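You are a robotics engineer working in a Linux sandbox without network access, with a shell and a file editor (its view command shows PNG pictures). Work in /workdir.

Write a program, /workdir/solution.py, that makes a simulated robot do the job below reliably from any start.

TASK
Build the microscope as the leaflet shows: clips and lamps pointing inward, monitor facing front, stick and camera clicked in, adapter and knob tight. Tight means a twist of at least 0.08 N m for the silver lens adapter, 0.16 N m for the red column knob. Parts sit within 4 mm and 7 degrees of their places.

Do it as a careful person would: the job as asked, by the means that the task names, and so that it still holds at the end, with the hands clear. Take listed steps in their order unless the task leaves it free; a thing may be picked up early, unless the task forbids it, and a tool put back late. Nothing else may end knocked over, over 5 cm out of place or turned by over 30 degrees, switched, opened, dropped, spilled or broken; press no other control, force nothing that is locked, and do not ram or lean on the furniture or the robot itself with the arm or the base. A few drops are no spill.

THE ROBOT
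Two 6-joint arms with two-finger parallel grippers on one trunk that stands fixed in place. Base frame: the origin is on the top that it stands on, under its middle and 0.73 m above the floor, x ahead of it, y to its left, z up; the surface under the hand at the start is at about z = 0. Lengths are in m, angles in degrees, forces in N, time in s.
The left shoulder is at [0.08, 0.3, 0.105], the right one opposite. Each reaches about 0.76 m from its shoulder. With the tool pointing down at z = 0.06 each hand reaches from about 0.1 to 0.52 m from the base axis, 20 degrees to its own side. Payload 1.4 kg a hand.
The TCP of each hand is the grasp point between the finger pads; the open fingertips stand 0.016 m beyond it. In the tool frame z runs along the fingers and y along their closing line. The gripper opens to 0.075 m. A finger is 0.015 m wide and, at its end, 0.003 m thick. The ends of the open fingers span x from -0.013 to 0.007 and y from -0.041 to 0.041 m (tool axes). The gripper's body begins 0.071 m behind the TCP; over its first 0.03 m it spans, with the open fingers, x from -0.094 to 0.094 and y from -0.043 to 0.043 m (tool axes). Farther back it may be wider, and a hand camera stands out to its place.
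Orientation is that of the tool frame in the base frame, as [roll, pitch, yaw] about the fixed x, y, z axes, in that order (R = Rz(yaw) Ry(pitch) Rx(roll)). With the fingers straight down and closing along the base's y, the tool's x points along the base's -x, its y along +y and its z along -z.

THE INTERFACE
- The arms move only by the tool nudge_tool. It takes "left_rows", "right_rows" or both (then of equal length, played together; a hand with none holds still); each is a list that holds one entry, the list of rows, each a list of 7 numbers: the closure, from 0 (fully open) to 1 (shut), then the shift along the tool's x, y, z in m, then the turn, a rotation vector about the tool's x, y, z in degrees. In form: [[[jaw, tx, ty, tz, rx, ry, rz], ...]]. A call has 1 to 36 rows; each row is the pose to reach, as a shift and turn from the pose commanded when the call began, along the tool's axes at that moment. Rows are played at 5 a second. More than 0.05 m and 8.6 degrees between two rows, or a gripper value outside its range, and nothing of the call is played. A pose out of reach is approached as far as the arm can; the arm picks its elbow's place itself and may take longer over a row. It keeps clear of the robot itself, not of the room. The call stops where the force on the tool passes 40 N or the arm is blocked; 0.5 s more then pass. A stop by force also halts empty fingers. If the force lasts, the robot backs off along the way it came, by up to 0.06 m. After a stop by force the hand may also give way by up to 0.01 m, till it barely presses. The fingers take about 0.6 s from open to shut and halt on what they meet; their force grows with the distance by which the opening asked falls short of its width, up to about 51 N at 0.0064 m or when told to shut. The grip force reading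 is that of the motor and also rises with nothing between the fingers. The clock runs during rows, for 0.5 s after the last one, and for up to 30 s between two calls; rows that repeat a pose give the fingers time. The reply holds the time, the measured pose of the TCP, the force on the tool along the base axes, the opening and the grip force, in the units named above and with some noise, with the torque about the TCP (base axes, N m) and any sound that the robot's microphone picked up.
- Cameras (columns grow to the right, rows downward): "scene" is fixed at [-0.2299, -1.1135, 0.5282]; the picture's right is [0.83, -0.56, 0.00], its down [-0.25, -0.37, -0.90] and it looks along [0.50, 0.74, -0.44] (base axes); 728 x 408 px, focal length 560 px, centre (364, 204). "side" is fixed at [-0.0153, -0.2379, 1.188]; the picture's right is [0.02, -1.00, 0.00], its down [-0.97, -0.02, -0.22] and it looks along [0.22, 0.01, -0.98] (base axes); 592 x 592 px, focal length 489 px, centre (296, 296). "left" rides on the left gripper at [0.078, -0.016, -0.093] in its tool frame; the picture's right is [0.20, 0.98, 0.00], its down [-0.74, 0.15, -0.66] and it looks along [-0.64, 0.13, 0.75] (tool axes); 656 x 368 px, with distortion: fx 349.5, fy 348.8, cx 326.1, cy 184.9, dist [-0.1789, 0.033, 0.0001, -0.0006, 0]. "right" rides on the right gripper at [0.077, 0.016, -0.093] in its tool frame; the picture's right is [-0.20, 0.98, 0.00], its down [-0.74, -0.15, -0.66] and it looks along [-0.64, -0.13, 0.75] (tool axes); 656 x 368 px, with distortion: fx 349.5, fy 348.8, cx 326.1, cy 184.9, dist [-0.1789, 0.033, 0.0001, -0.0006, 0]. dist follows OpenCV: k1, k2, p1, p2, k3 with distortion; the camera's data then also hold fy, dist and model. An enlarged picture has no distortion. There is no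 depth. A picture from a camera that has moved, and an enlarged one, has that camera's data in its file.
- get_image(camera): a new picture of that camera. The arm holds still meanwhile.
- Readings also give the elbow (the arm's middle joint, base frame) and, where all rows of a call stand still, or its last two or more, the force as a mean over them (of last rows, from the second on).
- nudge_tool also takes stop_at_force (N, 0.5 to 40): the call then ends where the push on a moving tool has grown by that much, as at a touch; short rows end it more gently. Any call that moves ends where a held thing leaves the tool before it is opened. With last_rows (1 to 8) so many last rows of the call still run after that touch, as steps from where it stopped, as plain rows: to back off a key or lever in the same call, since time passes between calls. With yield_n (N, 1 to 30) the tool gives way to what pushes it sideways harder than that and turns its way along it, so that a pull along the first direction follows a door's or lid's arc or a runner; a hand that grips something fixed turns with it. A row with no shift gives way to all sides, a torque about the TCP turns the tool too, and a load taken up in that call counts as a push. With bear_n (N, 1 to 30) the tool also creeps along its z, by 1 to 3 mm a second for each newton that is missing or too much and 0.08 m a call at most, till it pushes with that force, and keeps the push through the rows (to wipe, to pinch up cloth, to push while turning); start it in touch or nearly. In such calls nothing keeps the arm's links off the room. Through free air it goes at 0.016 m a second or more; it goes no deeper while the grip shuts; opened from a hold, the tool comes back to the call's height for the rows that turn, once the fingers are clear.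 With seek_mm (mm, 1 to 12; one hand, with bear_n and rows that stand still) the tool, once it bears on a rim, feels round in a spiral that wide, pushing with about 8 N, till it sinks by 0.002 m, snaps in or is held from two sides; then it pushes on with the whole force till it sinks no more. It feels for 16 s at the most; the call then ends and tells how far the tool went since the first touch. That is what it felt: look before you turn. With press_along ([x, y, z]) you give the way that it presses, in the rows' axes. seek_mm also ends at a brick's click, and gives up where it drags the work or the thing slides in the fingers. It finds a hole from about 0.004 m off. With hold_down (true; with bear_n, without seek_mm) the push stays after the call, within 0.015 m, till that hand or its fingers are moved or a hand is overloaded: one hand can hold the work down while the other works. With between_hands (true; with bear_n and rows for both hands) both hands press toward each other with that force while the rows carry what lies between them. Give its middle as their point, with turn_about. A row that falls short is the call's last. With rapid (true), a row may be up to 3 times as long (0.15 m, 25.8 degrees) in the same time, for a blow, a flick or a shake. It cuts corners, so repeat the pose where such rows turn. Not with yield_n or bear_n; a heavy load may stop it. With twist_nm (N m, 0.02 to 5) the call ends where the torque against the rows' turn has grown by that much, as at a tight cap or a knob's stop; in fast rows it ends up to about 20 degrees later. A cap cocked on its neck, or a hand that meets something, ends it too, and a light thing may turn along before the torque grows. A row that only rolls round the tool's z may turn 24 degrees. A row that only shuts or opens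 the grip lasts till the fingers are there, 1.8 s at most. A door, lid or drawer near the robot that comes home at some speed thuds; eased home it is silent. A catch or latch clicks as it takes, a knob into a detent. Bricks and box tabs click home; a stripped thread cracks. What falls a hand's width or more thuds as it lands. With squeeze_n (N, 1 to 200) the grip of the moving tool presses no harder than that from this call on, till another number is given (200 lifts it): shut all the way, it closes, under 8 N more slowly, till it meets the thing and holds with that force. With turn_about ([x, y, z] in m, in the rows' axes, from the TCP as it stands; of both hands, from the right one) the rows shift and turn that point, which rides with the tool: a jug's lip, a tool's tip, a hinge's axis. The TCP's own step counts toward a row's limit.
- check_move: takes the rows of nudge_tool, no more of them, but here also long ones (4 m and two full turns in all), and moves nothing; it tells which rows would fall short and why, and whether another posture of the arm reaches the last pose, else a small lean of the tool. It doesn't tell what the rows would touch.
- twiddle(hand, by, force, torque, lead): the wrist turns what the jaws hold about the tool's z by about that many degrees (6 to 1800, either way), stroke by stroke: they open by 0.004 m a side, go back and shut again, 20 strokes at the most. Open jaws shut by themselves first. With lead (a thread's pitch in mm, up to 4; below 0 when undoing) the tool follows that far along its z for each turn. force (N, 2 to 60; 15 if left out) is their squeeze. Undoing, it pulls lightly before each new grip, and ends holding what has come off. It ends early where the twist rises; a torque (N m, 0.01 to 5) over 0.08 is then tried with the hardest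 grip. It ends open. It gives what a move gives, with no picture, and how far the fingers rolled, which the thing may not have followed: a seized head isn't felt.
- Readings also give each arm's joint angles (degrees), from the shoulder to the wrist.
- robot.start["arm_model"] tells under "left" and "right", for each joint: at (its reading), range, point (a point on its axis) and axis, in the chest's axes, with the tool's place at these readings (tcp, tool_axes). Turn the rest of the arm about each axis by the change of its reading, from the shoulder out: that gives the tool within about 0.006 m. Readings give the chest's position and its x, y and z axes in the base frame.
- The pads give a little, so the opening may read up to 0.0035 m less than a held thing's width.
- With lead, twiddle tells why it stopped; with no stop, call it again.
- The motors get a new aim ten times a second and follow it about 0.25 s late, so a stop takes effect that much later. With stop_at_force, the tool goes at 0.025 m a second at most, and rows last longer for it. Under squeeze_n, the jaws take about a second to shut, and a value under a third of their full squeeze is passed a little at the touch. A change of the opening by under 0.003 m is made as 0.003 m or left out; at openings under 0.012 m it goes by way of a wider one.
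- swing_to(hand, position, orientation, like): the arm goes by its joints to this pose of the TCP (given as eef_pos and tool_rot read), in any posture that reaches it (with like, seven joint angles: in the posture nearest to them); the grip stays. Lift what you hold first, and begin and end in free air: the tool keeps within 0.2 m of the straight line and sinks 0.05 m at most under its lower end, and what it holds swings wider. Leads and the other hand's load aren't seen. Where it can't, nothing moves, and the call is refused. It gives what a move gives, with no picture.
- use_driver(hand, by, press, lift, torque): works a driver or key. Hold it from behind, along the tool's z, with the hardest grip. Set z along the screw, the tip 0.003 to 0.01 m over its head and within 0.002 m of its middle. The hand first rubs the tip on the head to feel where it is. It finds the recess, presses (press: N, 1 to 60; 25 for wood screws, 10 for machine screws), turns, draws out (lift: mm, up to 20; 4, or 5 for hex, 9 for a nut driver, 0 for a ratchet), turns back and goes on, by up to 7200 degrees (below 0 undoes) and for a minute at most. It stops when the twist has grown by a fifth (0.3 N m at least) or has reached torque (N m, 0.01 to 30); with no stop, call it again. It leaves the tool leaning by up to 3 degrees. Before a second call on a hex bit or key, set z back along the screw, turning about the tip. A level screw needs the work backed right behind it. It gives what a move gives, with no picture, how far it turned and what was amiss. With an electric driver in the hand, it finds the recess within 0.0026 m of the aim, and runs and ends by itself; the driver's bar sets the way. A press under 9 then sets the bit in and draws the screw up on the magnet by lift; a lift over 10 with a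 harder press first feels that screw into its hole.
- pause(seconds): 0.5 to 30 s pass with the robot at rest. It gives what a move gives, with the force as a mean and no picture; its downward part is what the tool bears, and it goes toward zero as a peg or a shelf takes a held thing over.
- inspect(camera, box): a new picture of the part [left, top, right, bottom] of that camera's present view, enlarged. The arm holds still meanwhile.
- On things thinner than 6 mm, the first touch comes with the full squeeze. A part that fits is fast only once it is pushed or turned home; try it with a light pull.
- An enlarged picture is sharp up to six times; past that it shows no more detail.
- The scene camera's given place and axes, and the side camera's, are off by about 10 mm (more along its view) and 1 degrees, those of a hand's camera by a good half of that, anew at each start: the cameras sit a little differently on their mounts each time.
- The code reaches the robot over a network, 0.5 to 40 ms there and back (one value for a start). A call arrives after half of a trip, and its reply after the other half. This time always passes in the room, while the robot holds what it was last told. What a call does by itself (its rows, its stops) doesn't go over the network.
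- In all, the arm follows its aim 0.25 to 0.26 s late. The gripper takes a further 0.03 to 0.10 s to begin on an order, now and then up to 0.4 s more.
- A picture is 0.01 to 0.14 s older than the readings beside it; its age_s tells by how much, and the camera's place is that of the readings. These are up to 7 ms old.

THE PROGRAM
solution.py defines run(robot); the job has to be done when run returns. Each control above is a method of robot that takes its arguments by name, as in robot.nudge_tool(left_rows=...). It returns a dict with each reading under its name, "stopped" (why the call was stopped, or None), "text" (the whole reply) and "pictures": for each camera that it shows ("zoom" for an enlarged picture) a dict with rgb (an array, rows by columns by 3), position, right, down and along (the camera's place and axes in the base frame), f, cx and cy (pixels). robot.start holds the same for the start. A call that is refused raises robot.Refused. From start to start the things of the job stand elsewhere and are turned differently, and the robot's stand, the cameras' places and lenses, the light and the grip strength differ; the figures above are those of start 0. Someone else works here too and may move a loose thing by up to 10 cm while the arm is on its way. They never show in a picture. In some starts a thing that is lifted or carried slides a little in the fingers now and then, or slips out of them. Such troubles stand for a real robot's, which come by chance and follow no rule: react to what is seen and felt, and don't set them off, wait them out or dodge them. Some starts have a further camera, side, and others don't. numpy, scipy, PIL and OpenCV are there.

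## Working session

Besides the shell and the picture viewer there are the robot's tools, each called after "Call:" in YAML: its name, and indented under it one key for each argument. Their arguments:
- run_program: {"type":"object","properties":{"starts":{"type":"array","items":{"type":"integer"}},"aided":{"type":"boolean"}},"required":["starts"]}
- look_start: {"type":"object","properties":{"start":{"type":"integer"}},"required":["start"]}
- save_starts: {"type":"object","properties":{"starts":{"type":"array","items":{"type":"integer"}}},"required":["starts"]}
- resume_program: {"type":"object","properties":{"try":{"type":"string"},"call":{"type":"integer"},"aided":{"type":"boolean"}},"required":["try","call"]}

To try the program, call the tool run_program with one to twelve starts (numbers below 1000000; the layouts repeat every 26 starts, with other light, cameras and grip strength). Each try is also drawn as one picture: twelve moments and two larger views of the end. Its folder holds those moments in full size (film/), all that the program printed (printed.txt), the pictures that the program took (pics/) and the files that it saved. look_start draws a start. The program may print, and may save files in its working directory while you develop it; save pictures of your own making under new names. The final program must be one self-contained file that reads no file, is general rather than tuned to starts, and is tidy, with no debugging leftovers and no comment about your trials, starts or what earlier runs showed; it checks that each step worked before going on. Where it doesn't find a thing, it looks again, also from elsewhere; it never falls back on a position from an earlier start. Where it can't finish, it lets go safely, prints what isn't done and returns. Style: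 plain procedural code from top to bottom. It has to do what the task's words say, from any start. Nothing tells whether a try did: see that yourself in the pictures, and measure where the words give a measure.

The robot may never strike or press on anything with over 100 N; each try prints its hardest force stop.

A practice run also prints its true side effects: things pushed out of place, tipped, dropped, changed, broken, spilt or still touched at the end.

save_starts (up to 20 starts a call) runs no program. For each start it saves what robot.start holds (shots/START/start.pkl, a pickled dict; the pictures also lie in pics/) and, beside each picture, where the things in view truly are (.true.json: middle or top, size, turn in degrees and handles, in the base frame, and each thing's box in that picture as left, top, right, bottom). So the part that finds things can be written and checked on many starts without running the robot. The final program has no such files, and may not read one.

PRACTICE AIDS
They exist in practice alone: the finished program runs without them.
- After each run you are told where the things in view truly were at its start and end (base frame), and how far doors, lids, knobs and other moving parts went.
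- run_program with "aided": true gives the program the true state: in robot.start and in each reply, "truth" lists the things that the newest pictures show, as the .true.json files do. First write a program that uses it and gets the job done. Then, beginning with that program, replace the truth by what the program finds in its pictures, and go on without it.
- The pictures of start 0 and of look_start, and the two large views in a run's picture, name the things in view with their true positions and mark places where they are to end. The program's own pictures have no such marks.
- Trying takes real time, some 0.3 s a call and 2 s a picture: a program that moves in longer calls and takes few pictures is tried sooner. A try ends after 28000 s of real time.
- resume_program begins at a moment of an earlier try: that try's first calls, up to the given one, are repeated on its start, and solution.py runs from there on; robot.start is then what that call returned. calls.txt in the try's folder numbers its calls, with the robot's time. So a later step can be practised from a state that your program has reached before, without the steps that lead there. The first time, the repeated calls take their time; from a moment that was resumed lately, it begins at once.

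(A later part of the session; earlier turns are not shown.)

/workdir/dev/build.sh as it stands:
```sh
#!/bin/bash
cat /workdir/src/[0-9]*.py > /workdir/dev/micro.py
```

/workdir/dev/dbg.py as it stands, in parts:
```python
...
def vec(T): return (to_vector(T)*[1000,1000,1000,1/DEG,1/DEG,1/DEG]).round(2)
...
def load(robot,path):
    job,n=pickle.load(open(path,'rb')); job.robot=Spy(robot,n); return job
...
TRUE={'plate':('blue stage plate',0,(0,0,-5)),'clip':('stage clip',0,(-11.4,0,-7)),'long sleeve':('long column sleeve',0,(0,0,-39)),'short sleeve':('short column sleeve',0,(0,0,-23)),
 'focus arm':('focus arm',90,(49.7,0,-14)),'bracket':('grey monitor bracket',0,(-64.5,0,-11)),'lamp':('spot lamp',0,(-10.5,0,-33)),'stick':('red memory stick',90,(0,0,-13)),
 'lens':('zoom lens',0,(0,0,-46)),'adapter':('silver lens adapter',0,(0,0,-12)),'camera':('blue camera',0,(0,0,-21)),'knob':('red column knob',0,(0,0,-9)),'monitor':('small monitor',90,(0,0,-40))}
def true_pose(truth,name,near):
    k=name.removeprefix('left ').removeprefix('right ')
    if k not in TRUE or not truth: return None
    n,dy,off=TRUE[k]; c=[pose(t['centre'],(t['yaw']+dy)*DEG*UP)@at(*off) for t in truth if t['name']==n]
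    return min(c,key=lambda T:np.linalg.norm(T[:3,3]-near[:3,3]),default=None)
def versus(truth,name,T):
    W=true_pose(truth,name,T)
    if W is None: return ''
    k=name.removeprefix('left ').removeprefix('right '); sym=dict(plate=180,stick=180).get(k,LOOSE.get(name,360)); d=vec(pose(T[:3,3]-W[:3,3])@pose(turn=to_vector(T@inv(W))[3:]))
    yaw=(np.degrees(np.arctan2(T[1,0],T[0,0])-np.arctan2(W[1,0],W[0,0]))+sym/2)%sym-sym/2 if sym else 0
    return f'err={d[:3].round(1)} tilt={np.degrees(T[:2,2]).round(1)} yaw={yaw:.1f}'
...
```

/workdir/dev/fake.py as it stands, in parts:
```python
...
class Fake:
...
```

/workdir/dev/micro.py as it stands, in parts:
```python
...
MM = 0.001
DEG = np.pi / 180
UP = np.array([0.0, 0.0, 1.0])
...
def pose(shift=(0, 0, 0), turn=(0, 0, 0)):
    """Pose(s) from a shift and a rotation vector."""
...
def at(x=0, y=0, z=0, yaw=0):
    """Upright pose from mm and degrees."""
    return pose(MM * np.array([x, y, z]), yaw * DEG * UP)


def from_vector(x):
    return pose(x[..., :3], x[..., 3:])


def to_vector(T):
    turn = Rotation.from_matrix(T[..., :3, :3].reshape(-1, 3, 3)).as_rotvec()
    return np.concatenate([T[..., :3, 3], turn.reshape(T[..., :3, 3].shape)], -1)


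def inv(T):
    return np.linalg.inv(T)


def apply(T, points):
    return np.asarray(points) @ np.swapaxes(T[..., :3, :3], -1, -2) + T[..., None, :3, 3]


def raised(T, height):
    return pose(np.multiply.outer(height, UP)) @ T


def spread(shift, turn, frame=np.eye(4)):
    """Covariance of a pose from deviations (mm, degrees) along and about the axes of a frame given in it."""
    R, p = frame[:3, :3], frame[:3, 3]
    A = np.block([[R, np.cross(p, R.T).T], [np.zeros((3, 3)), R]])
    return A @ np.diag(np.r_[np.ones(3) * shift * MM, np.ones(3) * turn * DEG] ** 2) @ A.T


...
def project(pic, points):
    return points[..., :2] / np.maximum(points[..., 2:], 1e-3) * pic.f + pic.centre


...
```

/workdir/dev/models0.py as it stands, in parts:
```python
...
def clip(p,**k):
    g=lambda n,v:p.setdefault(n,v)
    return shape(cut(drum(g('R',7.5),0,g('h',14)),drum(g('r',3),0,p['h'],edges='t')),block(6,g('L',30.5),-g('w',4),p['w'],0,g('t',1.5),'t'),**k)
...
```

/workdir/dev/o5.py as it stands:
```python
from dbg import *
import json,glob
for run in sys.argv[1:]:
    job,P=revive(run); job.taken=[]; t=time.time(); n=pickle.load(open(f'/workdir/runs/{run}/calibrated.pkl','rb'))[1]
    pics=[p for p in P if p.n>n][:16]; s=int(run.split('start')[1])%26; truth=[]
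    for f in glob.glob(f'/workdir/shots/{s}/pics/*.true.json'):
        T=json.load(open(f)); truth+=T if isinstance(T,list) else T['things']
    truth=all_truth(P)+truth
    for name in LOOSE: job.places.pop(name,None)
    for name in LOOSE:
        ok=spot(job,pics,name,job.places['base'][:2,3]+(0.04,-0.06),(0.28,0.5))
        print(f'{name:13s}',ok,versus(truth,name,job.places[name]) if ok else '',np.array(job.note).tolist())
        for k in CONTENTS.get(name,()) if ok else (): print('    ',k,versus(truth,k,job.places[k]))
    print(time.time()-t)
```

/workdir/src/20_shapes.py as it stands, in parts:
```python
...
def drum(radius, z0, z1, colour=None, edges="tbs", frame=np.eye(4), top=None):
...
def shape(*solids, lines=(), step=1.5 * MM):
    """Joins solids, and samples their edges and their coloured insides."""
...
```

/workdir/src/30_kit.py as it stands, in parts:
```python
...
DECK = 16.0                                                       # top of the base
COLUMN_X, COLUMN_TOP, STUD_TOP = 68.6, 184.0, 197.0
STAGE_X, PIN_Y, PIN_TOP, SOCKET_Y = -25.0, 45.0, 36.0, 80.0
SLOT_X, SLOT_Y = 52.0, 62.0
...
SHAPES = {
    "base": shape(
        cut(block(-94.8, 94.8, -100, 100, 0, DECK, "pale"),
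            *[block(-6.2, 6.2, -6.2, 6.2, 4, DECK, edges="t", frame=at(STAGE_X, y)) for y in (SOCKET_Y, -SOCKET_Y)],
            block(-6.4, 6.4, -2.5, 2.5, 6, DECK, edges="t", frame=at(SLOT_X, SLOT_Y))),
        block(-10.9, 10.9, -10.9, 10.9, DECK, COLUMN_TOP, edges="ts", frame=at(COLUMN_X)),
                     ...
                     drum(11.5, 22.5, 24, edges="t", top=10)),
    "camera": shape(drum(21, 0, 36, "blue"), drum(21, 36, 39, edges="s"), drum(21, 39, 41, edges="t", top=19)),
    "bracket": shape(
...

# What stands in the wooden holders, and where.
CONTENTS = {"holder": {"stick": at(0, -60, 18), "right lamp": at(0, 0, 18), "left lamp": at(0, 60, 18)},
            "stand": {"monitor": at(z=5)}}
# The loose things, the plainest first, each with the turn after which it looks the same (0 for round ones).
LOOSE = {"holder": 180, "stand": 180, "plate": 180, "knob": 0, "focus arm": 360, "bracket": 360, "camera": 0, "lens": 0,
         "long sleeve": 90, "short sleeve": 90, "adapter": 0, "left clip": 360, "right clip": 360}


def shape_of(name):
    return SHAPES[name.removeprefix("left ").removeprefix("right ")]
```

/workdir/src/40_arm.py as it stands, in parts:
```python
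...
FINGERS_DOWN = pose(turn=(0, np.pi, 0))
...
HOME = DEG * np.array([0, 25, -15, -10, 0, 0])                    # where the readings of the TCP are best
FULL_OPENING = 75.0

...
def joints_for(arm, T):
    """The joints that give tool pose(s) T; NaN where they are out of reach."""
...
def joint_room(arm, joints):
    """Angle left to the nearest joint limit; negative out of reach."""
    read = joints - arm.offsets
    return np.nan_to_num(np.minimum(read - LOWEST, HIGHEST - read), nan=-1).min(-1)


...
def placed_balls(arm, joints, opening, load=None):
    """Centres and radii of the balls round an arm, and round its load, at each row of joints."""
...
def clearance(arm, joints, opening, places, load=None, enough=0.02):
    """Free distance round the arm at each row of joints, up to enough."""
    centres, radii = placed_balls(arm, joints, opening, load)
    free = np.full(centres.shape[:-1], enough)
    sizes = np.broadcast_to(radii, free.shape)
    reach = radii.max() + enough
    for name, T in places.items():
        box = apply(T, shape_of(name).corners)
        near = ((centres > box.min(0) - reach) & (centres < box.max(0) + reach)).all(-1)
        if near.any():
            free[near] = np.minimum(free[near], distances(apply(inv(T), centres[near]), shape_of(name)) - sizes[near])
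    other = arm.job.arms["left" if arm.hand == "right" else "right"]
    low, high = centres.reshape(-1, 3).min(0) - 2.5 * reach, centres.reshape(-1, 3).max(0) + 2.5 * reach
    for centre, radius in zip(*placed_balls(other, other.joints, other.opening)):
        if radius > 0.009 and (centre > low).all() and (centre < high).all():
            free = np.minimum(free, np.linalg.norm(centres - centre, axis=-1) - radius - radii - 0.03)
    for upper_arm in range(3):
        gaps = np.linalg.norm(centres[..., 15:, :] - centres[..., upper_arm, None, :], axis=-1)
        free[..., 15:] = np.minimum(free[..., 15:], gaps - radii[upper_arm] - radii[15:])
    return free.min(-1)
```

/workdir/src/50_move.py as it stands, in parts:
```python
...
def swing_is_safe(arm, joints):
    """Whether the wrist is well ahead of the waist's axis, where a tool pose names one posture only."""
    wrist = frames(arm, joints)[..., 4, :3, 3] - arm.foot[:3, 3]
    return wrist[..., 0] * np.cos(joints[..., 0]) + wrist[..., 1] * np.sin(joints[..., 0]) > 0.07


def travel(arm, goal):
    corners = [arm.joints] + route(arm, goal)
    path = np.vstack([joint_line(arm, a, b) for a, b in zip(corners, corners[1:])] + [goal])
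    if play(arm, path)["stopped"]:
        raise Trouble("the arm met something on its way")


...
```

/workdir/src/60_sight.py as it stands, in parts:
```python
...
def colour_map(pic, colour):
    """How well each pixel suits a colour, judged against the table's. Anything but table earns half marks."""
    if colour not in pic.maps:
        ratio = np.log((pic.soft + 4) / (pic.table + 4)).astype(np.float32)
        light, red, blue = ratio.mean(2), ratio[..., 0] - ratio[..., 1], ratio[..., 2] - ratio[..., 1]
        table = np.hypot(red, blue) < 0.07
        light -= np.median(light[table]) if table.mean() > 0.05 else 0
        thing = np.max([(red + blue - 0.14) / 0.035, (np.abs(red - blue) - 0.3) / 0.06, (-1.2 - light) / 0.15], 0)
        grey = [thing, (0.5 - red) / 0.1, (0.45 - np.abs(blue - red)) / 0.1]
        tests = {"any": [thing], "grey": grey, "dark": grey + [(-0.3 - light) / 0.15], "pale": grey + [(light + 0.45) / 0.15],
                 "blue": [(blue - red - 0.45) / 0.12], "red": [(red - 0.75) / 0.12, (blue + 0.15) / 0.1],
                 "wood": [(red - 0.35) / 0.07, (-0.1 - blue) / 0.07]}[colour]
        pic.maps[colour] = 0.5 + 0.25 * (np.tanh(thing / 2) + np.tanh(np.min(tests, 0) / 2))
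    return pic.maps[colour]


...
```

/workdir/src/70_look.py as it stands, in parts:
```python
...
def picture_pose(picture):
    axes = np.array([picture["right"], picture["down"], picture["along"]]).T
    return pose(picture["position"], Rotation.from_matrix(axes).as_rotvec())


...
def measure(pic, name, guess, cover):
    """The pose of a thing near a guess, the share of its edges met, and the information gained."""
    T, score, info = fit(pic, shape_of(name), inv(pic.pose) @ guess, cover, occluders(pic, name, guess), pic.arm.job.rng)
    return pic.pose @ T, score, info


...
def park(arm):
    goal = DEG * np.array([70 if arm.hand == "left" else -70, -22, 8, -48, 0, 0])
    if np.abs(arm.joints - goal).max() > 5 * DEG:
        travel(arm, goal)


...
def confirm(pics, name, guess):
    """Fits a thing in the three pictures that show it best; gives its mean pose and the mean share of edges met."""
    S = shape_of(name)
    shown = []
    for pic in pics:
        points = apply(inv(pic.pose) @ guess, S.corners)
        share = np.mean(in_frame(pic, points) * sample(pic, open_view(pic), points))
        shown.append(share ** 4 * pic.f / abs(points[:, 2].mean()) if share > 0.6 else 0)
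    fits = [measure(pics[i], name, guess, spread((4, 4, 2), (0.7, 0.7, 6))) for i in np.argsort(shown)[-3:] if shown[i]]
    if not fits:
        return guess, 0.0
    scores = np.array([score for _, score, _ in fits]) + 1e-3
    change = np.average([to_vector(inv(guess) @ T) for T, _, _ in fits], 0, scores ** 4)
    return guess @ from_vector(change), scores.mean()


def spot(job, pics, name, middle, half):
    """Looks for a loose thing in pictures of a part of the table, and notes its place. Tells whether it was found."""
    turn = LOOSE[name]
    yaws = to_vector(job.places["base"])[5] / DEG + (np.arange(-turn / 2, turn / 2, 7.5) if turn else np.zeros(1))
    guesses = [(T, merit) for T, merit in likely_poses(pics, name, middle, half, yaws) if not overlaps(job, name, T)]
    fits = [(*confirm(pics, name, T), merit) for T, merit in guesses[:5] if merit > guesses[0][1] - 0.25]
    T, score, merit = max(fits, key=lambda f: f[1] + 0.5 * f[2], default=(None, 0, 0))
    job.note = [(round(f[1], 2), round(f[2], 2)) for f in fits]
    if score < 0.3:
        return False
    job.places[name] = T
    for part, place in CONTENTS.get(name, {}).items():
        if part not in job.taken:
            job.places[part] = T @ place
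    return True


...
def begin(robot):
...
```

```bash
cd /workdir; cat > dev/sub.py <<'E'
def sub(p,*pairs):
    p='/workdir/'+p; s=open(p).read()
    for a,b in pairs:
        assert a in s,(p,a); s=s.replace(a,b)
    open(p,'w').write(s)
def between(p,a,b,new):
    """replace text from marker a up to (not including) marker b"""
    p='/workdir/'+p; s=open(p).read(); i=s.index(a); j=s.index(b,i+1) if b else len(s)
    open(p,'w').write(s[:i]+new+s[j:])
E
cd dev; python3 - <<'E'
from sub import *
sub('src/60_sight.py',
('''        thing = np.max([(red + blue - 0.14) / 0.035, (np.abs(red - blue) - 0.3) / 0.06, (-1.2 - light) / 0.15], 0)
''','''        thing = np.maximum((red + blue - 0.14 + 0.13 * np.maximum(-0.55 - light, 0)) / 0.035, (np.abs(red - blue) - 0.3) / 0.06)
'''),
('"dark": grey + [(-0.3 - light) / 0.15]','"dark": [thing, (-0.3 - light) / 0.15]'))
sub('src/30_kit.py',('drum(21, 0, 36, "blue")','drum(21, 0, 36, "dark")'))
between('src/70_look.py','''    fits = [measure(pics[i], name, guess,''','def spot','''    pics = [pics[i] for i in np.argsort(shown)[-3:] if shown[i]]
    T, score, _ = max((measure(pic, name, guess, spread((6, 6, 1.5), (0.5, 0.5, 12))) for pic in pics),
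                      key=lambda f: f[1], default=(guess, 0, None))
    if score < 0.3:
        return T, score / 2
    fits = [measure(pic, name, T, spread((2.5, 2.5, 1), (0.5, 0.5, 2))) for pic in pics]
    scores = np.array([f[1] for f in fits]) + 1e-3
    return T @ from_vector(np.average([to_vector(inv(T) @ f[0]) for f in fits], 0, scores ** 4)), scores.mean()


''')
sub('src/70_look.py',('for T, merit in guesses[:5] if','for T, merit in guesses[:6] if'))
E
sh build.sh; python3 o5.py 011_start0 011_start18
```

```text
holder        True  [[0.41, 0.74], [0.31, 0.57], [0.37, 0.55], [0.09, 0.5], [0.48, 0.5]]
     stick err=[ 2.2 -4.1 -0.8] tilt=[-0.1  0.1] yaw=-0.1
     right lamp err=[ 1.8 -2.3 -0.8] tilt=[-0.1  0.1] yaw=-0.1
     left lamp err=[ 1.8 -2.3 -1. ] tilt=[-0.1  0.1] yaw=-0.1
stand         True  [[0.5, 0.48], [0.29, 0.39], [0.07, 0.37], [0.43, 0.37], [0.14, 0.36], [0.27, 0.35]]
     monitor err=[-0.8  4.7 -0.1] tilt=[-0.1 -0. ] yaw=-0.1
plate         True err=[ 1.2  0.3 -2. ] tilt=[-0.3  0.2] yaw=-0.4 [[0.66, 0.86], [0.65, 0.83]]
knob          True err=[ 3.   3.1 -0.5] tilt=[-0.  0.] yaw=0.0 [[0.58, 0.51]]
focus arm     True err=[-0.1  0.1 -2. ] tilt=[-0.2 -0.1] yaw=0.4 [[0.71, 0.64], [0.28, 0.54], [0.28, 0.49], [0.71, 0.45], [0.14, 0.4], [0.34, 0.39]]
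bracket       True err=[-0.6  1.7 -0.6] tilt=[-0. -0.] yaw=0.1 [[0.55, 0.78], [0.14, 0.71], [0.23, 0.63], [0.33, 0.62], [0.55, 0.61], [0.08, 0.58]]
camera        True err=[-2.7 -2.2 -0.5] tilt=[-0.2 -0.3] yaw=0.0 [[0.56, 0.47], [0.09, 0.37], [0.26, 0.37], [0.14, 0.34], [0.26, 0.25], [0.12, 0.23]]
lens          True err=[-0.9 -0.3 -0.2] tilt=[ 0.1 -0.2] yaw=0.0 [[0.12, 0.5], [0.47, 0.41], [0.11, 0.31], [0.03, 0.29], [0.11, 0.28], [0.03, 0.28]]
long sleeve   True err=[ 0.1  1.4 -0.5] tilt=[-0.  -0.1] yaw=0.3 [[0.61, 0.41], [0.01, 0.31], [0.06, 0.28], [0.1, 0.26], [0.06, 0.25], [0.26, 0.24]]
short sleeve  True err=[-3.1  1.8 -1. ] tilt=[0.1 0.1] yaw=1.1 [[0.07, 0.42], [0.51, 0.34], [0.09, 0.32], [0.12, 0.23], [0.03, 0.22], [0.04, 0.21]]
adapter       True err=[-1.8  0.1 -0.2] tilt=[0. 0.] yaw=0.0 [[0.52, 0.67]]
left clip     True err=[ 0.1  2.8 -0.3] tilt=[-0. -0.] yaw=1.5 [[0.52, 0.6], [0.0, 0.59], [0.51, 0.55], [0.45, 0.52], [0.0, 0.47], [0.46, 0.46]]
right clip    True err=[ 1.4  1.4 -0.3] tilt=[0. 0.] yaw=-1.3 [[0.0, 0.59], [0.51, 0.55], [0.0, 0.47], [0.46, 0.46], [0.0, 0.45], [0.0, 0.44]]
24.33742332458496
holder        True  [[0.42, 0.86], [0.39, 0.74], [0.32, 0.64], [0.25, 0.63]]
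     stick err=[1.9 0.6 0. ] tilt=[0.  0.1] yaw=0.3
     right lamp err=[ 1.   2.8 -0. ] tilt=[0.  0.1] yaw=0.3
     left lamp err=[ 1.7  2.8 -0.1] tilt=[0.  0.1] yaw=0.3
stand         True  [[0.53, 0.5], [0.53, 0.43], [0.32, 0.43], [0.21, 0.35], [0.42, 0.34], [0.33, 0.31]]
     monitor err=[-6.4 -0.1 -0.4] tilt=[0. 0.] yaw=-0.0
plate         True err=[ 1.   0.2 -2.5] tilt=[-0.  0.] yaw=-0.7 [[0.69, 0.73], [0.69, 0.61], [0.6, 0.51]]
knob          True err=[ 1.8  0.3 -0.5] tilt=[-0.  0.] yaw=0.0 [[0.61, 0.52]]
focus arm     True err=[ 0.6  0.2 -2.4] tilt=[-0.5  0.2] yaw=-0.1 [[0.74, 0.56], [0.13, 0.48], [0.09, 0.42], [0.08, 0.4], [0.06, 0.39], [0.74, 0.38]]
bracket       True err=[ 0.4  6.7 -0.8] tilt=[ 0.  -0.5] yaw=-0.1 [[0.14, 0.74], [0.6, 0.7], [0.13, 0.63], [0.12, 0.62], [0.55, 0.6], [0.58, 0.58]]
camera        True err=[-0.3 -0.4 -0.4] tilt=[ 0.  -0.1] yaw=0.0 [[0.57, 0.5], [0.25, 0.34], [0.14, 0.32], [0.0, 0.31], [0.27, 0.27], [0.13, 0.27]]
lens          True err=[ 0.8  0.8 -0.7] tilt=[-0.1 -0.1] yaw=0.0 [[0.45, 0.46], [0.14, 0.38], [0.07, 0.3], [0.04, 0.3], [0.12, 0.28], [0.08, 0.26]]
long sleeve   True err=[ 1.1  1.3 -2.6] tilt=[-0.2  0.1] yaw=0.1 [[0.03, 0.33], [0.05, 0.32], [0.05, 0.31], [0.13, 0.29], [0.13, 0.28], [0.72, 0.27]]
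short sleeve  True err=[-0.5  2.3 -0.8] tilt=[-0.1 -0.1] yaw=0.6 [[0.08, 0.45], [0.68, 0.36], [0.1, 0.29], [0.02, 0.29], [0.0, 0.27], [0.13, 0.24]]
adapter       True err=[ 0.2  0.7 -0.2] tilt=[0.  0.1] yaw=0.0 [[0.46, 0.66]]
left clip     True err=[ 1.2 -1.6 -0.4] tilt=[ 0. -0.] yaw=-1.0 [[0.64, 0.69], [0.63, 0.65], [0.49, 0.52], [0.54, 0.52], [0.1, 0.48], [0.49, 0.45]]
right clip    True err=[ 1.7  0.6 -0.3] tilt=[-0. -0.] yaw=1.4 [[0.63, 0.65], [0.49, 0.52], [0.1, 0.48], [0.0, 0.45], [0.0, 0.45], [0.53, 0.41]]
21.01335883140564
```

```bash
cd /workdir; cat > src/80_plan.py <<'E'
# ---------------------------------------------------------------------------------------------------
# Choosing a grasp that suits both the place where a part lies and the place where it goes
# ---------------------------------------------------------------------------------------------------

PAD = MM * np.array([-2, 0, 7])                                   # the spot of the fingers that pinches
TIPS = MM * np.array([(5.7, 0, 15.7), (-7.5, 0, 15.7)])
BACK = pose(np.outer([0, -0.02, -0.04, -0.06], UP))               # the way in and out along the fingers
WIDER = 16                                                        # opening beyond a part's width, to come round it
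LOOSER = 10                                                       # the same, to leave it


def symmetries(name):
    return np.array([at(yaw=yaw) for yaw in range(0, 360, PARTS[kind_of(name)].turn or 15)])


def grips_for(name):
    """Tool poses in the part's frame, with the width that each pinches and a cost for being second best."""
    for rank, (width, point, azimuths) in enumerate(PARTS[kind_of(name)].pinches):
        for azimuth in azimuths:
            for tilt in range(-80, 81, 8):
                grip = at(*point, azimuth - 90) @ pose(turn=(0, tilt * DEG, 0)) @ FINGERS_DOWN @ pose(-PAD)
                yield above_floor(grip), width, 0.12 * rank + 0.002 * abs(tilt + 4)


def above_floor(T):
    return raised(T, np.maximum(0, 2 * MM - apply(T, TIPS)[..., 2].min(-1)))


def ease(arm, poses, opening, places):
    """How easily the arm takes each list of poses: up to 1, and below 0 if it hits something or cannot reach."""
    joints = joints_for(arm, poses)
    merit = np.clip(joint_room(arm, joints) / (10 * DEG), -1, swing_is_safe(arm, joints) - 1e-3).min(-1)
    reached = merit > 0
    if reached.any():
        free = clearance(arm, joints[reached], opening, places, enough=6 * MM).min(-1)
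        merit[reached] = np.minimum(merit[reached], free / (6 * MM))
    return merit


def way_round(T, heights):
    """The poses that count at each tool pose T: back along the fingers, and straight above it."""
    return np.concatenate([T[..., None, :, :] @ BACK, raised(T[..., None, :, :], np.array(heights))], -3)


def plan_grasp(job, name, goals, depth, stroke=0):
    """The best arm, grasp and goal for a part that comes down by depth at its goal and is then turned by stroke."""
    grips, widths, costs = map(np.array, zip(*grips_for(name)))
    others = {other: T for other, T in job.places.items() if other != name}
    plans = []
    for arm in job.arms.values():
        for width in set(widths):
            some = np.flatnonzero(widths == width)
            takes = above_floor(job.places[name] @ symmetries(name) @ grips[some, None])
            taking = ease(arm, way_round(takes, [0.025, 0.05]), min(width + WIDER, FULL_OPENING), job.places)
            taking[np.abs(takes[..., 2, 1]) > 0.3] = -1
            fit_for = taking.max(1) > 0
            some, takes, taking = some[fit_for], takes[fit_for], taking[fit_for]
            puts = goals @ grips[some, None]
            putting = ease(arm, way_round(puts, np.linspace(0, depth + 0.015, 6)[1:]), width + LOOSER, others)
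            putting = np.min([np.roll(putting, step, 1) for step in range(1 + stroke // 15)], 0)
            for i, take, easy_take, easy_put in zip(some, takes, taking, putting):
                goal = goals[easy_put.argmax()]
                grip = inv(job.places[name]) @ take[easy_take.argmax()]
                turn = symmetries(name)[easy_take.argmax()]
                plans.append(SimpleNamespace(arm=arm, width=width, grip=grip, goal=goal @ inv(turn), cost=costs[i],
                                             ease=min(easy_take.max(), easy_put.max())))
    return max((p for p in plans if p.ease > 0.1), key=lambda p: p.ease - p.cost, default=None)


E
cd dev; python3 - <<'E'
from sub import *
between('src/30_kit.py','# What stands in the wooden holders',None,'''# What stands in the wooden holders, and where.
CONTENTS = {"holder": {"stick": at(0, -60, 18), "first lamp": at(0, 0, 18), "second lamp": at(0, 60, 18)},
            "stand": {"monitor": at(z=5)}}
# The things that lie loose on the table, the plainest first.
LOOSE = ["holder", "stand", "plate", "knob", "focus arm", "bracket", "camera", "lens", "long sleeve", "short sleeve",
         "adapter", "first clip", "second clip"]


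def part(turn, *pinches):
    """The turn after which a part looks the same (0 if round), and its pinches: width, point and closing directions."""
    return SimpleNamespace(turn=turn, pinches=pinches)


PARTS = {
    "holder": part(180),
    "stand": part(180),
    "plate": part(180, (55.8, (0, 0, 5), [90])),
    "clip": part(360, (15, (0, 0, 8), [90, 270]), (15, (0, 0, 8), [60, 120, 240, 300]), (15, (0, 0, 8), [30, 150, 210, 330])),
    "stick": part(180, (8.8, (0, 0, 20), [90]), (17.8, (0, 0, 20), [0])),
    "lamp": part(360, (21.6, (0, 0, 12), [90, 270]), (21.6, (0, 0, 12), [0, 180])),
    "long sleeve": part(90, (30, (0, 0, 60), [0]), (30, (0, 0, 68), [0])),
    "short sleeve": part(90, (30, (0, 0, 30), [0]), (30, (0, 0, 38), [0])),
    "focus arm": part(360, (37.6, (-4, 0, 15), [90, 270]), (48, (-42.7, 0, 14), [90, 270])),
    "lens": part(0, (40, (0, 0, 70), [0])),
    "adapter": part(0, (35.6, (0, 0, 8), [0])),
    "camera": part(0, (42, (0, 0, 24), [0])),
    "bracket": part(360, (36, (4, 0, 8), [90, 270]), (23.8, (50, 0, 12), [90, 270]), (36, (0, 0, 8), [0, 180])),
    "knob": part(0, (31.4, (0, 0, 10), [0])),
    "monitor": part(360, (14, (0, 0, 62), [0, 180]), (14, (0, 30, 55), [0, 180]), (14, (0, -30, 55), [0, 180])),
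}

# The leaflet: each part's kind, the thing that takes it, its seat on that thing, how far it comes down into the seat
# in mm, and the turn after which it fits again.
LEAFLET = [
    ("plate", "base", at(STAGE_X, 0, DECK, 90), 20, 180),
    ("clip", "base", at(STAGE_X, PIN_Y, 26, -90), 10, 360),
    ("clip", "base", at(STAGE_X, -PIN_Y, 26, 90), 10, 360),
    ("stick", "base", at(SLOT_X, SLOT_Y, DECK), 10, 180),
    ("lamp", "base", at(STAGE_X, SOCKET_Y, DECK, -90), 12, 360),
    ("lamp", "base", at(STAGE_X, -SOCKET_Y, DECK, 90), 12, 360),
    ("long sleeve", "base", at(COLUMN_X, 0, DECK), 168, 90),
    ("focus arm", "base", at(COLUMN_X, 0, 94), 90, 360),
    ("lens", "focus arm", at(-93, 0, -24), 52, 15),
    ("adapter", "lens", at(0, 0, 84), 8, 15),
    ("camera", "adapter", at(0, 0, 15.25), 9, 15),
    ("short sleeve", "base", at(COLUMN_X, 0, 122), 62, 90),
    ("bracket", "base", at(COLUMN_X, 0, 168, -90), 16, 360),
    ("knob", "base", at(COLUMN_X, 0, COLUMN_TOP), 13, 15),
    ("monitor", "bracket", at(93.2, 0, 5, 90), 17, 360),
]


def kind_of(name):
    return name.removeprefix("first ").removeprefix("second ")


def shape_of(name):
    return SHAPES[kind_of(name)]


''')
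sub('src/70_look.py',('turn = LOOSE[name]','turn = PARTS[kind_of(name)].turn'),
('''    goal = DEG * np.array([70 if arm.hand == "left" else -70, -22, 8, -48, 0, 0])
    if np.abs(arm.joints - goal).max() > 5 * DEG:
        travel(arm, goal)
''','''    if np.abs(arm.joints - PARKED[arm.hand]).max() > 5 * DEG:
        travel(arm, PARKED[arm.hand])
'''))
sub('src/40_arm.py',('FULL_OPENING = 75.0','PARKED = {"left": DEG * np.array([70, -22, 8, -48, 0, 0]), "right": DEG * np.array([-70, -22, 8, -48, 0, 0])}\nFULL_OPENING = 75.0'),
('placed_balls(other, other.joints, other.opening)','placed_balls(other, PARKED[other.hand], FULL_OPENING)'),
('"""Free distance round the arm at each row of joints, up to enough."""','"""Free distance round the arm at each row of joints, up to enough. The other arm is taken to be parked."""'))
sub('dev/dbg.py',("k=name.removeprefix('left ').removeprefix('right ')","k=kind_of(name)"),("dict(plate=180,stick=180).get(k,LOOSE.get(name,360))","PARTS[k].turn"))
E
sh build.sh
cat > lay.py <<'E'
from dbg import *
import json,glob
from fake import Fake
def layout(s):
    truth=[]
    for f in glob.glob(f'/workdir/shots/{s}/pics/*.true.json'):
        T=json.load(open(f)); truth+=T if isinstance(T,list) else T['things']
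    out={}
    for k,(nm,dy,off) in TRUE.items():
        c=[]
        for t in truth:
            if t['name']==nm:
                T=pose(t['centre'],(t['yaw']+dy)*DEG*UP)@at(*off)
                if all(np.linalg.norm(T[:3,3]-U[:3,3])>0.01 for U in c): c.append(T)
        for T,pre in zip(c,('first ','second ') if k in('clip','lamp') else ('',)): out[pre+k]=T
    return out
if __name__=='__main__':
    L0=layout(0); B0=np.array([0.2659,-0.321])
    for s in range(26):
        L=layout(s); d=np.array([L[k][:2,3]-L0[k][:2,3] for k in L if k in L0 and 'clip' not in k and 'lamp' not in k])
        print(s,len(L),((B0+np.median(d,0))*1000).round(),(np.abs(d-np.median(d,0)).max(0)*1000).round(),[k for k in L0 if k not in L], {k:round(vec(L[k])[5]) for k in ('stick','first lamp','monitor','bracket','focus arm') if k in L})
E
python3 lay.py
```

```text
0 15 [ 266. -321.] [0. 0.] [] {'stick': -1, 'first lamp': -1, 'monitor': -20, 'bracket': -105, 'focus arm': -6}
1 15 [264. 182.] [173.  59.] [] {'stick': 14, 'first lamp': 13, 'monitor': -10, 'bracket': -77, 'focus arm': -1}
2 15 [ 207. -312.] [122. 157.] [] {'stick': -2, 'first lamp': -2, 'monitor': -9, 'bracket': -73, 'focus arm': -5}
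3 15 [ 262. -324.] [165. 105.] [] {'stick': 15, 'first lamp': 15, 'monitor': 29, 'bracket': -112, 'focus arm': 1}
4 15 [ 237. -316.] [101. 152.] [] {'stick': -12, 'first lamp': -12, 'monitor': 28, 'bracket': -88, 'focus arm': 6}
5 15 [ 286. -237.] [75. 88.] [] {'stick': -1, 'first lamp': -1, 'monitor': 34, 'bracket': -92, 'focus arm': -8}
6 15 [ 236. -319.] [121. 123.] [] {'stick': 12, 'first lamp': 12, 'monitor': 19, 'bracket': -86, 'focus arm': 20}
7 15 [ 248. -301.] [79. 85.] [] {'stick': -2, 'first lamp': -2, 'monitor': 16, 'bracket': -67, 'focus arm': 4}
8 15 [ 254. -318.] [94. 58.] [] {'stick': 0, 'first lamp': 0, 'monitor': 29, 'bracket': -77, 'focus arm': 3}
9 15 [ 225. -300.] [ 91. 105.] [] {'stick': -8, 'first lamp': -8, 'monitor': 29, 'bracket': -74, 'focus arm': -18}
10 15 [330. -47.] [180. 153.] [] {'stick': 1, 'first lamp': 1, 'monitor': 15, 'bracket': -125, 'focus arm': 9}
11 15 [ 287. -316.] [148. 101.] [] {'stick': 16, 'first lamp': 16, 'monitor': -32, 'bracket': -96, 'focus arm': 0}
12 15 [ 229. -332.] [59. 83.] [] {'stick': 5, 'first lamp': 5, 'monitor': -22, 'bracket': -108, 'focus arm': 1}
13 15 [ 222. -318.] [82. 79.] [] {'stick': -3, 'first lamp': -3, 'monitor': -21, 'bracket': -97, 'focus arm': -5}
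14 15 [ 241. -293.] [91. 66.] [] {'stick': -14, 'first lamp': -14, 'monitor': -28, 'bracket': -103, 'focus arm': -7}
15 15 [ 253. -296.] [184.  84.] [] {'stick': 3, 'first lamp': 3, 'monitor': 33, 'bracket': -87, 'focus arm': -10}
16 15 [ 218. -313.] [101. 134.] [] {'stick': 4, 'first lamp': 4, 'monitor': -9, 'bracket': -112, 'focus arm': -24}
17 15 [ 237. -325.] [119. 151.] [] {'stick': 1, 'first lamp': 1, 'monitor': -15, 'bracket': -90, 'focus arm': -3}
18 15 [282. -38.] [ 92. 115.] [] {'stick': 1, 'first lamp': 1, 'monitor': 8, 'bracket': -96, 'focus arm': -7}
19 15 [ 251. -317.] [90. 98.] [] {'stick': -15, 'first lamp': -15, 'monitor': 13, 'bracket': -75, 'focus arm': 5}
20 15 [273. -61.] [129.  91.] [] {'stick': 5, 'first lamp': 5, 'monitor': 10, 'bracket': -96, 'focus arm': -19}
21 15 [256. -40.] [ 93. 145.] [] {'stick': -15, 'first lamp': -15, 'monitor': 3, 'bracket': -65, 'focus arm': 9}
22 15 [ 264. -308.] [116.  68.] [] {'stick': 13, 'first lamp': 13, 'monitor': -25, 'bracket': -71, 'focus arm': 4}
23 15 [ 251. -327.] [100. 128.] [] {'stick': 4, 'first lamp': 4, 'monitor': -27, 'bracket': -82, 'focus arm': -9}
24 15 [ 214. -305.] [69. 87.] [] {'stick': -1, 'first lamp': -1, 'monitor': -7, 'bracket': -103, 'focus arm': 2}
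25 15 [ 233. -316.] [114. 101.] [] {'stick': -9, 'first lamp': -9, 'monitor': 11, 'bracket': -78, 'focus arm': -2}
```

```bash
cd /workdir/dev; cat > lay2.py <<'E'
from lay import *
out={}; ims=[]; rng=np.random.default_rng(0)
for s in range(26):
    st=pickle.load(open(f'/workdir/shots/{s}/start.pkl','rb')); c=st['pictures']['scene']; T=json.load(open(f'/workdir/shots/{s}/pics/000_scene.true.json')); T=T if isinstance(T,list) else T['things']
    pic=SimpleNamespace(soft=cv2.GaussianBlur(np.asarray(c['rgb'],np.float32),(0,0),0.7),f=c['f'],centre=np.array([c['cx'],c['cy']])-.5,size=np.array(c['rgb'].shape[1::-1]),maps={},pose=picture_pose(c))
    X=np.array([t['centre'] for t in T]); U=np.array([[(t['box'][0]+t['box'][2])/2,(t['box'][1]+t['box'][3])/2] for t in T])-.5
    r=least_squares(lambda x:np.r_[(project(pic,apply(inv(pic.pose@from_vector(x)),X))-U).ravel(),x/np.r_[[.01]*3,[.02]*3]],np.zeros(6),loss='soft_l1'); pic.pose=pic.pose@from_vector(r.x)
    L=layout(s); px=project(pic,apply(inv(pic.pose),[[L['plate'][0,3]-.08,L['plate'][1,3]-.0,0]]))[0].astype(int)
    col=np.log(pic.soft.reshape(-1,3)+4); g=col@(-.5,1,-.5); pic.table=np.exp(np.median(col[g>np.percentile(g,90)],0))-4
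    y0=np.mean([np.mean([L[k][1,3] for k in ('plate','long sleeve','stick')]),np.mean([L[k][1,3] for k in ('focus arm','bracket')])])
    best=max((fit(pic,SHAPES['base'],inv(pic.pose)@at(x,y0*1000+dy),spread((15,15,1),(.1,.1,3)),[],rng) for x in (250,290,330) for dy in (-30,0,30)),key=lambda r:r[1])
    B=pic.pose@best[0]; out[s]=pose(B[:3,3]*(1,1,0),to_vector(B)[5]*UP); print(s,vec(B)[[0,1,5]],round(best[1],2))
pickle.dump(out,open('/workdir/dev/bases.pkl','wb'))
E
python3 lay2.py
```

```text
Traceback (most recent call last):
  File "/workdir/dev/lay2.py", line 6, in <module>
    X=np.array([t['centre'] for t in T]); U=np.array([[(t['box'][0]+t['box'][2])/2,(t['box'][1]+t['box'][3])/2] for t in T])-.5
                                                        ~^^^^^^^
KeyError: 'box'
```

```bash
cd /workdir/dev; sed -i "s/else T\['things'\]$/else T['things']; T=[t for t in T if 'box' in t]/" lay2.py; python3 lay2.py | column -c 200
```

```text
bash: column: command not found
Exception ignored on flushing sys.stdout:
BrokenPipeError: [Errno 32] Broken pipe
```

```bash
cd /workdir/dev; python3 lay2.py | paste - - - -
```

```text
0 [ 267.01 -315.87   -0.17] 0.65	1 [264.21 188.09   0.02] 0.59	2 [ 267.83 -323.43    0.25] 0.58	3 [ 267.64 -316.15    0.23] 0.62
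4 [ 265.35 -315.07   -0.46] 0.62	5 [ 313.1  -264.5    -0.16] 0.66	6 [ 268.97 -322.69   -0.09] 0.52	7 [ 266.67 -324.24    0.02] 0.66
8 [ 270.06 -311.62   -0.16] 0.57	9 [ 265.5  -316.31   -0.14] 0.62	10 [318.12 -65.37  -0.12] 0.29	11 [ 318.15 -314.2    -0.14] 0.61
12 [ 269.78 -313.31    0.05] 0.56	13 [ 268.07 -322.2     0.89] 0.55	14 [ 268.07 -321.95   -0.03] 0.49	15 [ 264.69 -315.34   -0.24] 0.71
16 [ 271.31 -324.47    0.89] 0.49	17 [ 268.3  -313.66   -0.12] 0.57	18 [317.84 -66.62   0.07] 0.34	19 [ 267.63 -325.13    0.42] 0.55
20 [317.79 -75.86   0.58] 0.35	21 [315.66 -61.18  -0.48] 0.58	22 [ 266.45 -310.79   -0.42] 0.55	23 [ 271.11 -313.      0.16] 0.61
24 [ 268.66 -323.46   -0.01] 0.53	25 [ 269.32 -323.39    0.33] 0.51		
```

```bash
cd /workdir/dev; cat > p1.py <<'E'
from lay import *
BASES=pickle.load(open('/workdir/dev/bases.pkl','rb'))
def scene(s):
    job=begin(Spy(Fake(s))); del job.places['anything']; L=layout(s); job.places['base']=job.places['surroundings']=BASES[s]
    lamps=sorted((L['first lamp'],L['second lamp']),key=lambda T:T[1,3]); L['first lamp'],L['second lamp']=lamps
    job.places.update(L); job.places['holder']=lamps[0]@at(z=-18); job.places['stand']=L['monitor']@at(z=-5)
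    for a in job.arms.values(): a.joints=PARKED[a.hand]
    return job
if __name__=='__main__':
  for s in map(int,sys.argv[1:]):
    job=scene(s); t=time.time(); line=f'{s:2d} '; done=[]
    for kind,parent,seat,depth,turn in LEAFLET:
        goals=job.places[parent]@seat@np.array([at(yaw=y) for y in range(0,360,turn)])
        c=[(plan_grasp(job,n,goals,depth*MM,60 if kind in('adapter','knob') else 0),n) for n in job.places if kind_of(n)==kind and n not in done]
        p,name=max(c,key=lambda c:c[0].ease-c[0].cost if c[0] else -9); done.append(name)
        if p: 
            tilt=np.degrees(np.arcsin(p.grip[2,0])); line+=f'{kind[:3]} {p.arm.hand[0]}{p.ease*10:2.0f}{tilt:+3.0f}{"*" if p.cost-0.002*abs(tilt+4)>.06 else " "}|'; job.places[name]=p.goal
        else: line+=f'{kind[:3]} NONE   |'; job.places[name]=goals[0]
    print(line,round(time.time()-t),flush=True)
E
python3 p1.py 0 1 2 18
```

```text
 0 pla r10 -0 |cli r10 -8 |cli r 7 -8*|sti r10-48 |lam l10-32 |lam r 4 -0 |lon r10-56*|foc r10-32*|len r10-32 |ada NONE   |cam r 5-40 |sho NONE   |bra NONE   |kno r 5-40 |mon NONE   | 3
 1 pla l10 -8 |cli l10 -0 |cli l10-16 |sti l10-48 |lam l10-16 |lam NONE   |lon l10-56*|foc l 4-40 |len l10-32 |ada r10-40 |cam l10-40 |sho NONE   |bra r10-40*|kno l 5-40 |mon r10-48*| 4
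 2 pla r10 -0 |cli r10 -8 |cli r10 -8 |sti r10-48 |lam r10 -8 |lam r 6 -0 |lon r10-56*|foc r 9-24*|len r10-32 |ada NONE   |cam r 1-32 |sho NONE   |bra NONE   |kno r 5-40 |mon NONE   | 3
18 pla l10 -8 |cli r10-40 |cli l10-16 |sti r10-48 |lam l10-16 |lam NONE   |lon l10-64 |foc r10-32*|len l10-64 |ada r10-32 |cam r10-32 |sho l10-48 |bra NONE   |kno r 5-40 |mon NONE   | 3
```

```bash
cd /workdir/dev; cat > p2.py <<'E'
from p1 import *
def why(arm,poses,opening,places):
    q=joints_for(arm,poses); room=joint_room(arm,q).min(-1); e=m.ease(arm,poses,opening,places)
    i=np.argmax(e+1e-3*room)
    if room[i]<=0:
        if np.isnan(q[i]).any(): return 'far'
        j=np.minimum(q[i]-LOWEST,HIGHEST-q[i]).min(0).argmin(); return f'q{j}{room[i]/DEG:.0f}'
    c={k:clearance(arm,q[i],opening,{k:T}).min() for k,T in places.items()}; c['self']=clearance(arm,q[i],opening,{}).min()-1e-6; k=min(c,key=c.get)
    return f'{room[i]/DEG:.0f}/{c[k]*1000:.0f}{k[:4] if c[k]<.006 else ""}'
s=int(sys.argv[1]); job=scene(s); done=[]
for n,(kind,parent,seat,depth,turn) in enumerate(LEAFLET):
    goals=job.places[parent]@seat@np.array([at(yaw=y) for y in range(0,360,turn)])
    name=[k for k in job.places if kind_of(k)==kind and k not in done][0]; done.append(name)
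    if str(n) in sys.argv[2:]:
        others={k:T for k,T in job.places.items() if k!=name}
        for arm in job.arms.values():
            if np.linalg.norm(goals[0][:3,3]-arm.foot[:3,3])>0.62: continue
            G=list(grips_for(name))
            for k in range(0,len(G),21):
                print(name,arm.hand,'w',G[k][1],'y axis',G[k][0][:2,1].round(1)); a=b=''
                for g,w,c in G[k+1:k+20:1]:
                    a+=f'{why(arm,way_round(above_floor(job.places[name]@symmetries(name)@g),[.025,.05]),w+WIDER,job.places):>10s}'
                    b+=f'{why(arm,way_round(goals@g,np.linspace(0,depth*MM+.015,6)[1:]),w+LOOSER,others):>10s}'
                print('  take',a); print('  put ',b)
    job.places[name]=goals[0]
E
python3 p2.py 0 9 11 12 14 | cut -c1-200
```

```text
adapter right w 35.6 y axis [1. 0.]
  take       q5-6      q3-3     q3-15 49/-1fixt  56/6fixt      55/6      42/6      29/6      15/6      10/6  13/6fixt  16/5fixt  19/5fixt  20/4fixt  20/0fixt      q3-7     q5-10      q3-1      q5-2
  put       q3-39     q3-33 10/-6fixt      14/7       9/7       6/8       1/8      q3-5     q3-10     q3-16     q3-16     q3-13     q3-13     q3-14     q3-18     q3-20     q3-21     q3-21     q3-20
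short sleeve right w 30 y axis [1. 0.]
  take        far       far 27/-4hold  26/6hold      54/8      48/8      37/8      25/8      12/8       6/8       9/8      11/8      14/8      16/8 18/-3surr     q5-37     q5-40     q5-45     q5-50
  put  12/-23came     q3-41     q3-34     q3-29     q3-24     q3-21     q3-19      q3-1     q3-10     q3-17     q3-16     q3-17     q3-17     q3-19     q3-20     q3-23     q3-26     q3-30     q3-35
short sleeve right w 30 y axis [1. 0.]
  take        far       far 25/-1hold      25/8      56/8      46/8      35/8      23/8      10/8       6/8       9/8      11/8      14/8      16/8  18/3surr     q5-37     q5-40     q5-45     q5-50
  put  14/-23came     q3-43     q3-36     q3-31     q3-26     q3-23     q3-21      q3-3     q3-12     q3-19     q3-19     q3-19     q3-19     q3-21     q3-22     q3-25     q3-28     q3-32     q3-37
bracket right w 36 y axis [0. 1.]
  take        far       far     q3-18     q3-10      q3-5      q3-2      q3-0      q3-0      q3-1      q3-3      q3-7     q3-14       far       far       far       far       far       far       far
  put       q3-50     q3-44     q3-39     q3-34     q3-29     q3-26     q3-23     q3-21     q3-20     q3-20     q3-21     q3-22     q3-24     q3-27     q3-29     q3-32     q3-35     q3-39     q3-42
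bracket right w 36 y axis [-0. -1.]
  take        far       far       far       far       far       far     q3-13      q3-7      q3-3 0/-18came 1/-25surr 1/-52surr 1/-75surr      q3-1      q3-5     q3-10     q3-21       far       far
  put       q3-55     q3-50     q3-45     q3-40     q3-35     q3-31     q3-27     q3-23     q3-21     q3-19     q3-19     q3-20     q3-21     q3-22     q3-24     q3-27     q3-29     q3-33     q3-36
bracket right w 23.8 y axis [0. 1.]
  take      q3-28     q3-12      q3-4 1/-59surr 3/-50surr 4/-39surr 3/-24surr  1/-7surr      q3-3      q3-9       far       far       far       far       far       far       far       far       far
  put       q3-43     q3-36     q3-31     q3-26     q3-22     q3-20     q3-18     q3-18     q3-19     q3-21     q3-23     q3-26     q3-30     q3-33     q3-37     q3-40     q3-44     q3-47     q3-51
bracket right w 23.8 y axis [-0. -1.]
  take        far       far       far       far       far       far       far     q3-15      q3-6      q3-1 2/-14came 5/-20came 6/-33surr 6/-62surr 5/-87surr2/-108surr      q3-3     q3-12       far
  put       q3-63     q3-59     q3-54     q3-48     q3-43     q3-37     q3-31     q3-27     q3-23     q3-20     q3-18     q3-17     q3-17     q3-17     q3-18     q3-20     q3-23     q3-26     q3-30
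bracket right w 36 y axis [1. 0.]
  take        far       far       far       far       far       far       far       far     q5-60     q5-59     q5-59     q5-59     q5-59     q5-59     q5-59     q5-60     q5-60     q5-61     q5-62
  put         far       far       far       far       far       far     q5-63     q5-62     q5-62     q5-61     q5-61     q5-61     q5-60     q5-60     q5-60     q5-60     q5-61     q5-61     q5-62
bracket right w 36 y axis [-1.  0.]
  take 18/-58fixt26/-39fixt35/-25base46/-10base 58/-6brac 52/-6brac 38/-6brac 24/-6brac 7/-13came       far       far       far       far       far       far       far       far       far       far
  put  16/-16came 26/-6came 36/-5came 30/-1came 22/-2came  14/1came      5/11      q3-3     q3-12     q3-22     q3-34       far       far       far       far       far       far       far       far
monitor right w 14 y axis [1. 0.]
  take  15/-3fixt      23/8       far       far       far       far       far       far       far       far       far       far       far       far       far       far       far       far       far
  put       q3-47     q3-40     q3-34     q3-31     q3-30     q3-30     q3-33     q3-38       far       far       far       far       far       far       far       far       far       far       far
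monitor right w 14 y axis [-1.  0.]
  take        far       far       far       far       far       far       far       far       far       far       far       far       far       far       far       3/8       1/8      q5-3     q5-12
  put         far       far       far       far       far       far       far       far       far     q3-41     q3-35     q3-30     q3-27     q3-26     q3-25     q3-26     q3-27     q3-30     q3-34
monitor right w 14 y axis [1. 0.]
  take 14/-10fixt      20/8       far       far       far       far       far       far       far       far       far       far       far       far       far       far       far       far       far
  put       q3-52     q3-45     q3-40     q3-36     q3-33     q3-32     q3-32     q3-34     q3-37     q3-42       far       far       far       far       far       far     q3-65     q3-64     q3-65
monitor right w 14 y axis [-1.  0.]
  take        far       far       far       far       far       far       far       far       far       far       far       far       far       far       far   7/4came  6/-1came  3/-5came      q5-4
  put         far       far       far       far       far       far       far     q3-52     q3-42     q3-36     q3-32     q3-30     q3-28     q3-28     q3-28     q3-29     q3-31     q3-34     q3-38
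monitor right w 14 y axis [1. 0.]
  take 17/-11moni 24/-1moni       far       far       far       far       far       far       far       far       far       far       far       far       far       far       far       far       far
  put       q3-37     q3-29     q3-24     q3-22     q3-22     q3-24     q3-27     q3-34       far       far       far       far       far       far       far       far       far       far       far
monitor right w 14 y axis [-1.  0.]
  take        far       far       far       far       far       far       far       far       far       far       far       far       far       far       far       far      q5-4      q5-9     q5-18
  put         far       far       far       far       far       far       far       far       far     q3-39     q3-31     q3-26     q3-22     q3-20     q3-19     q3-18     q3-19     q3-22     q3-26
```

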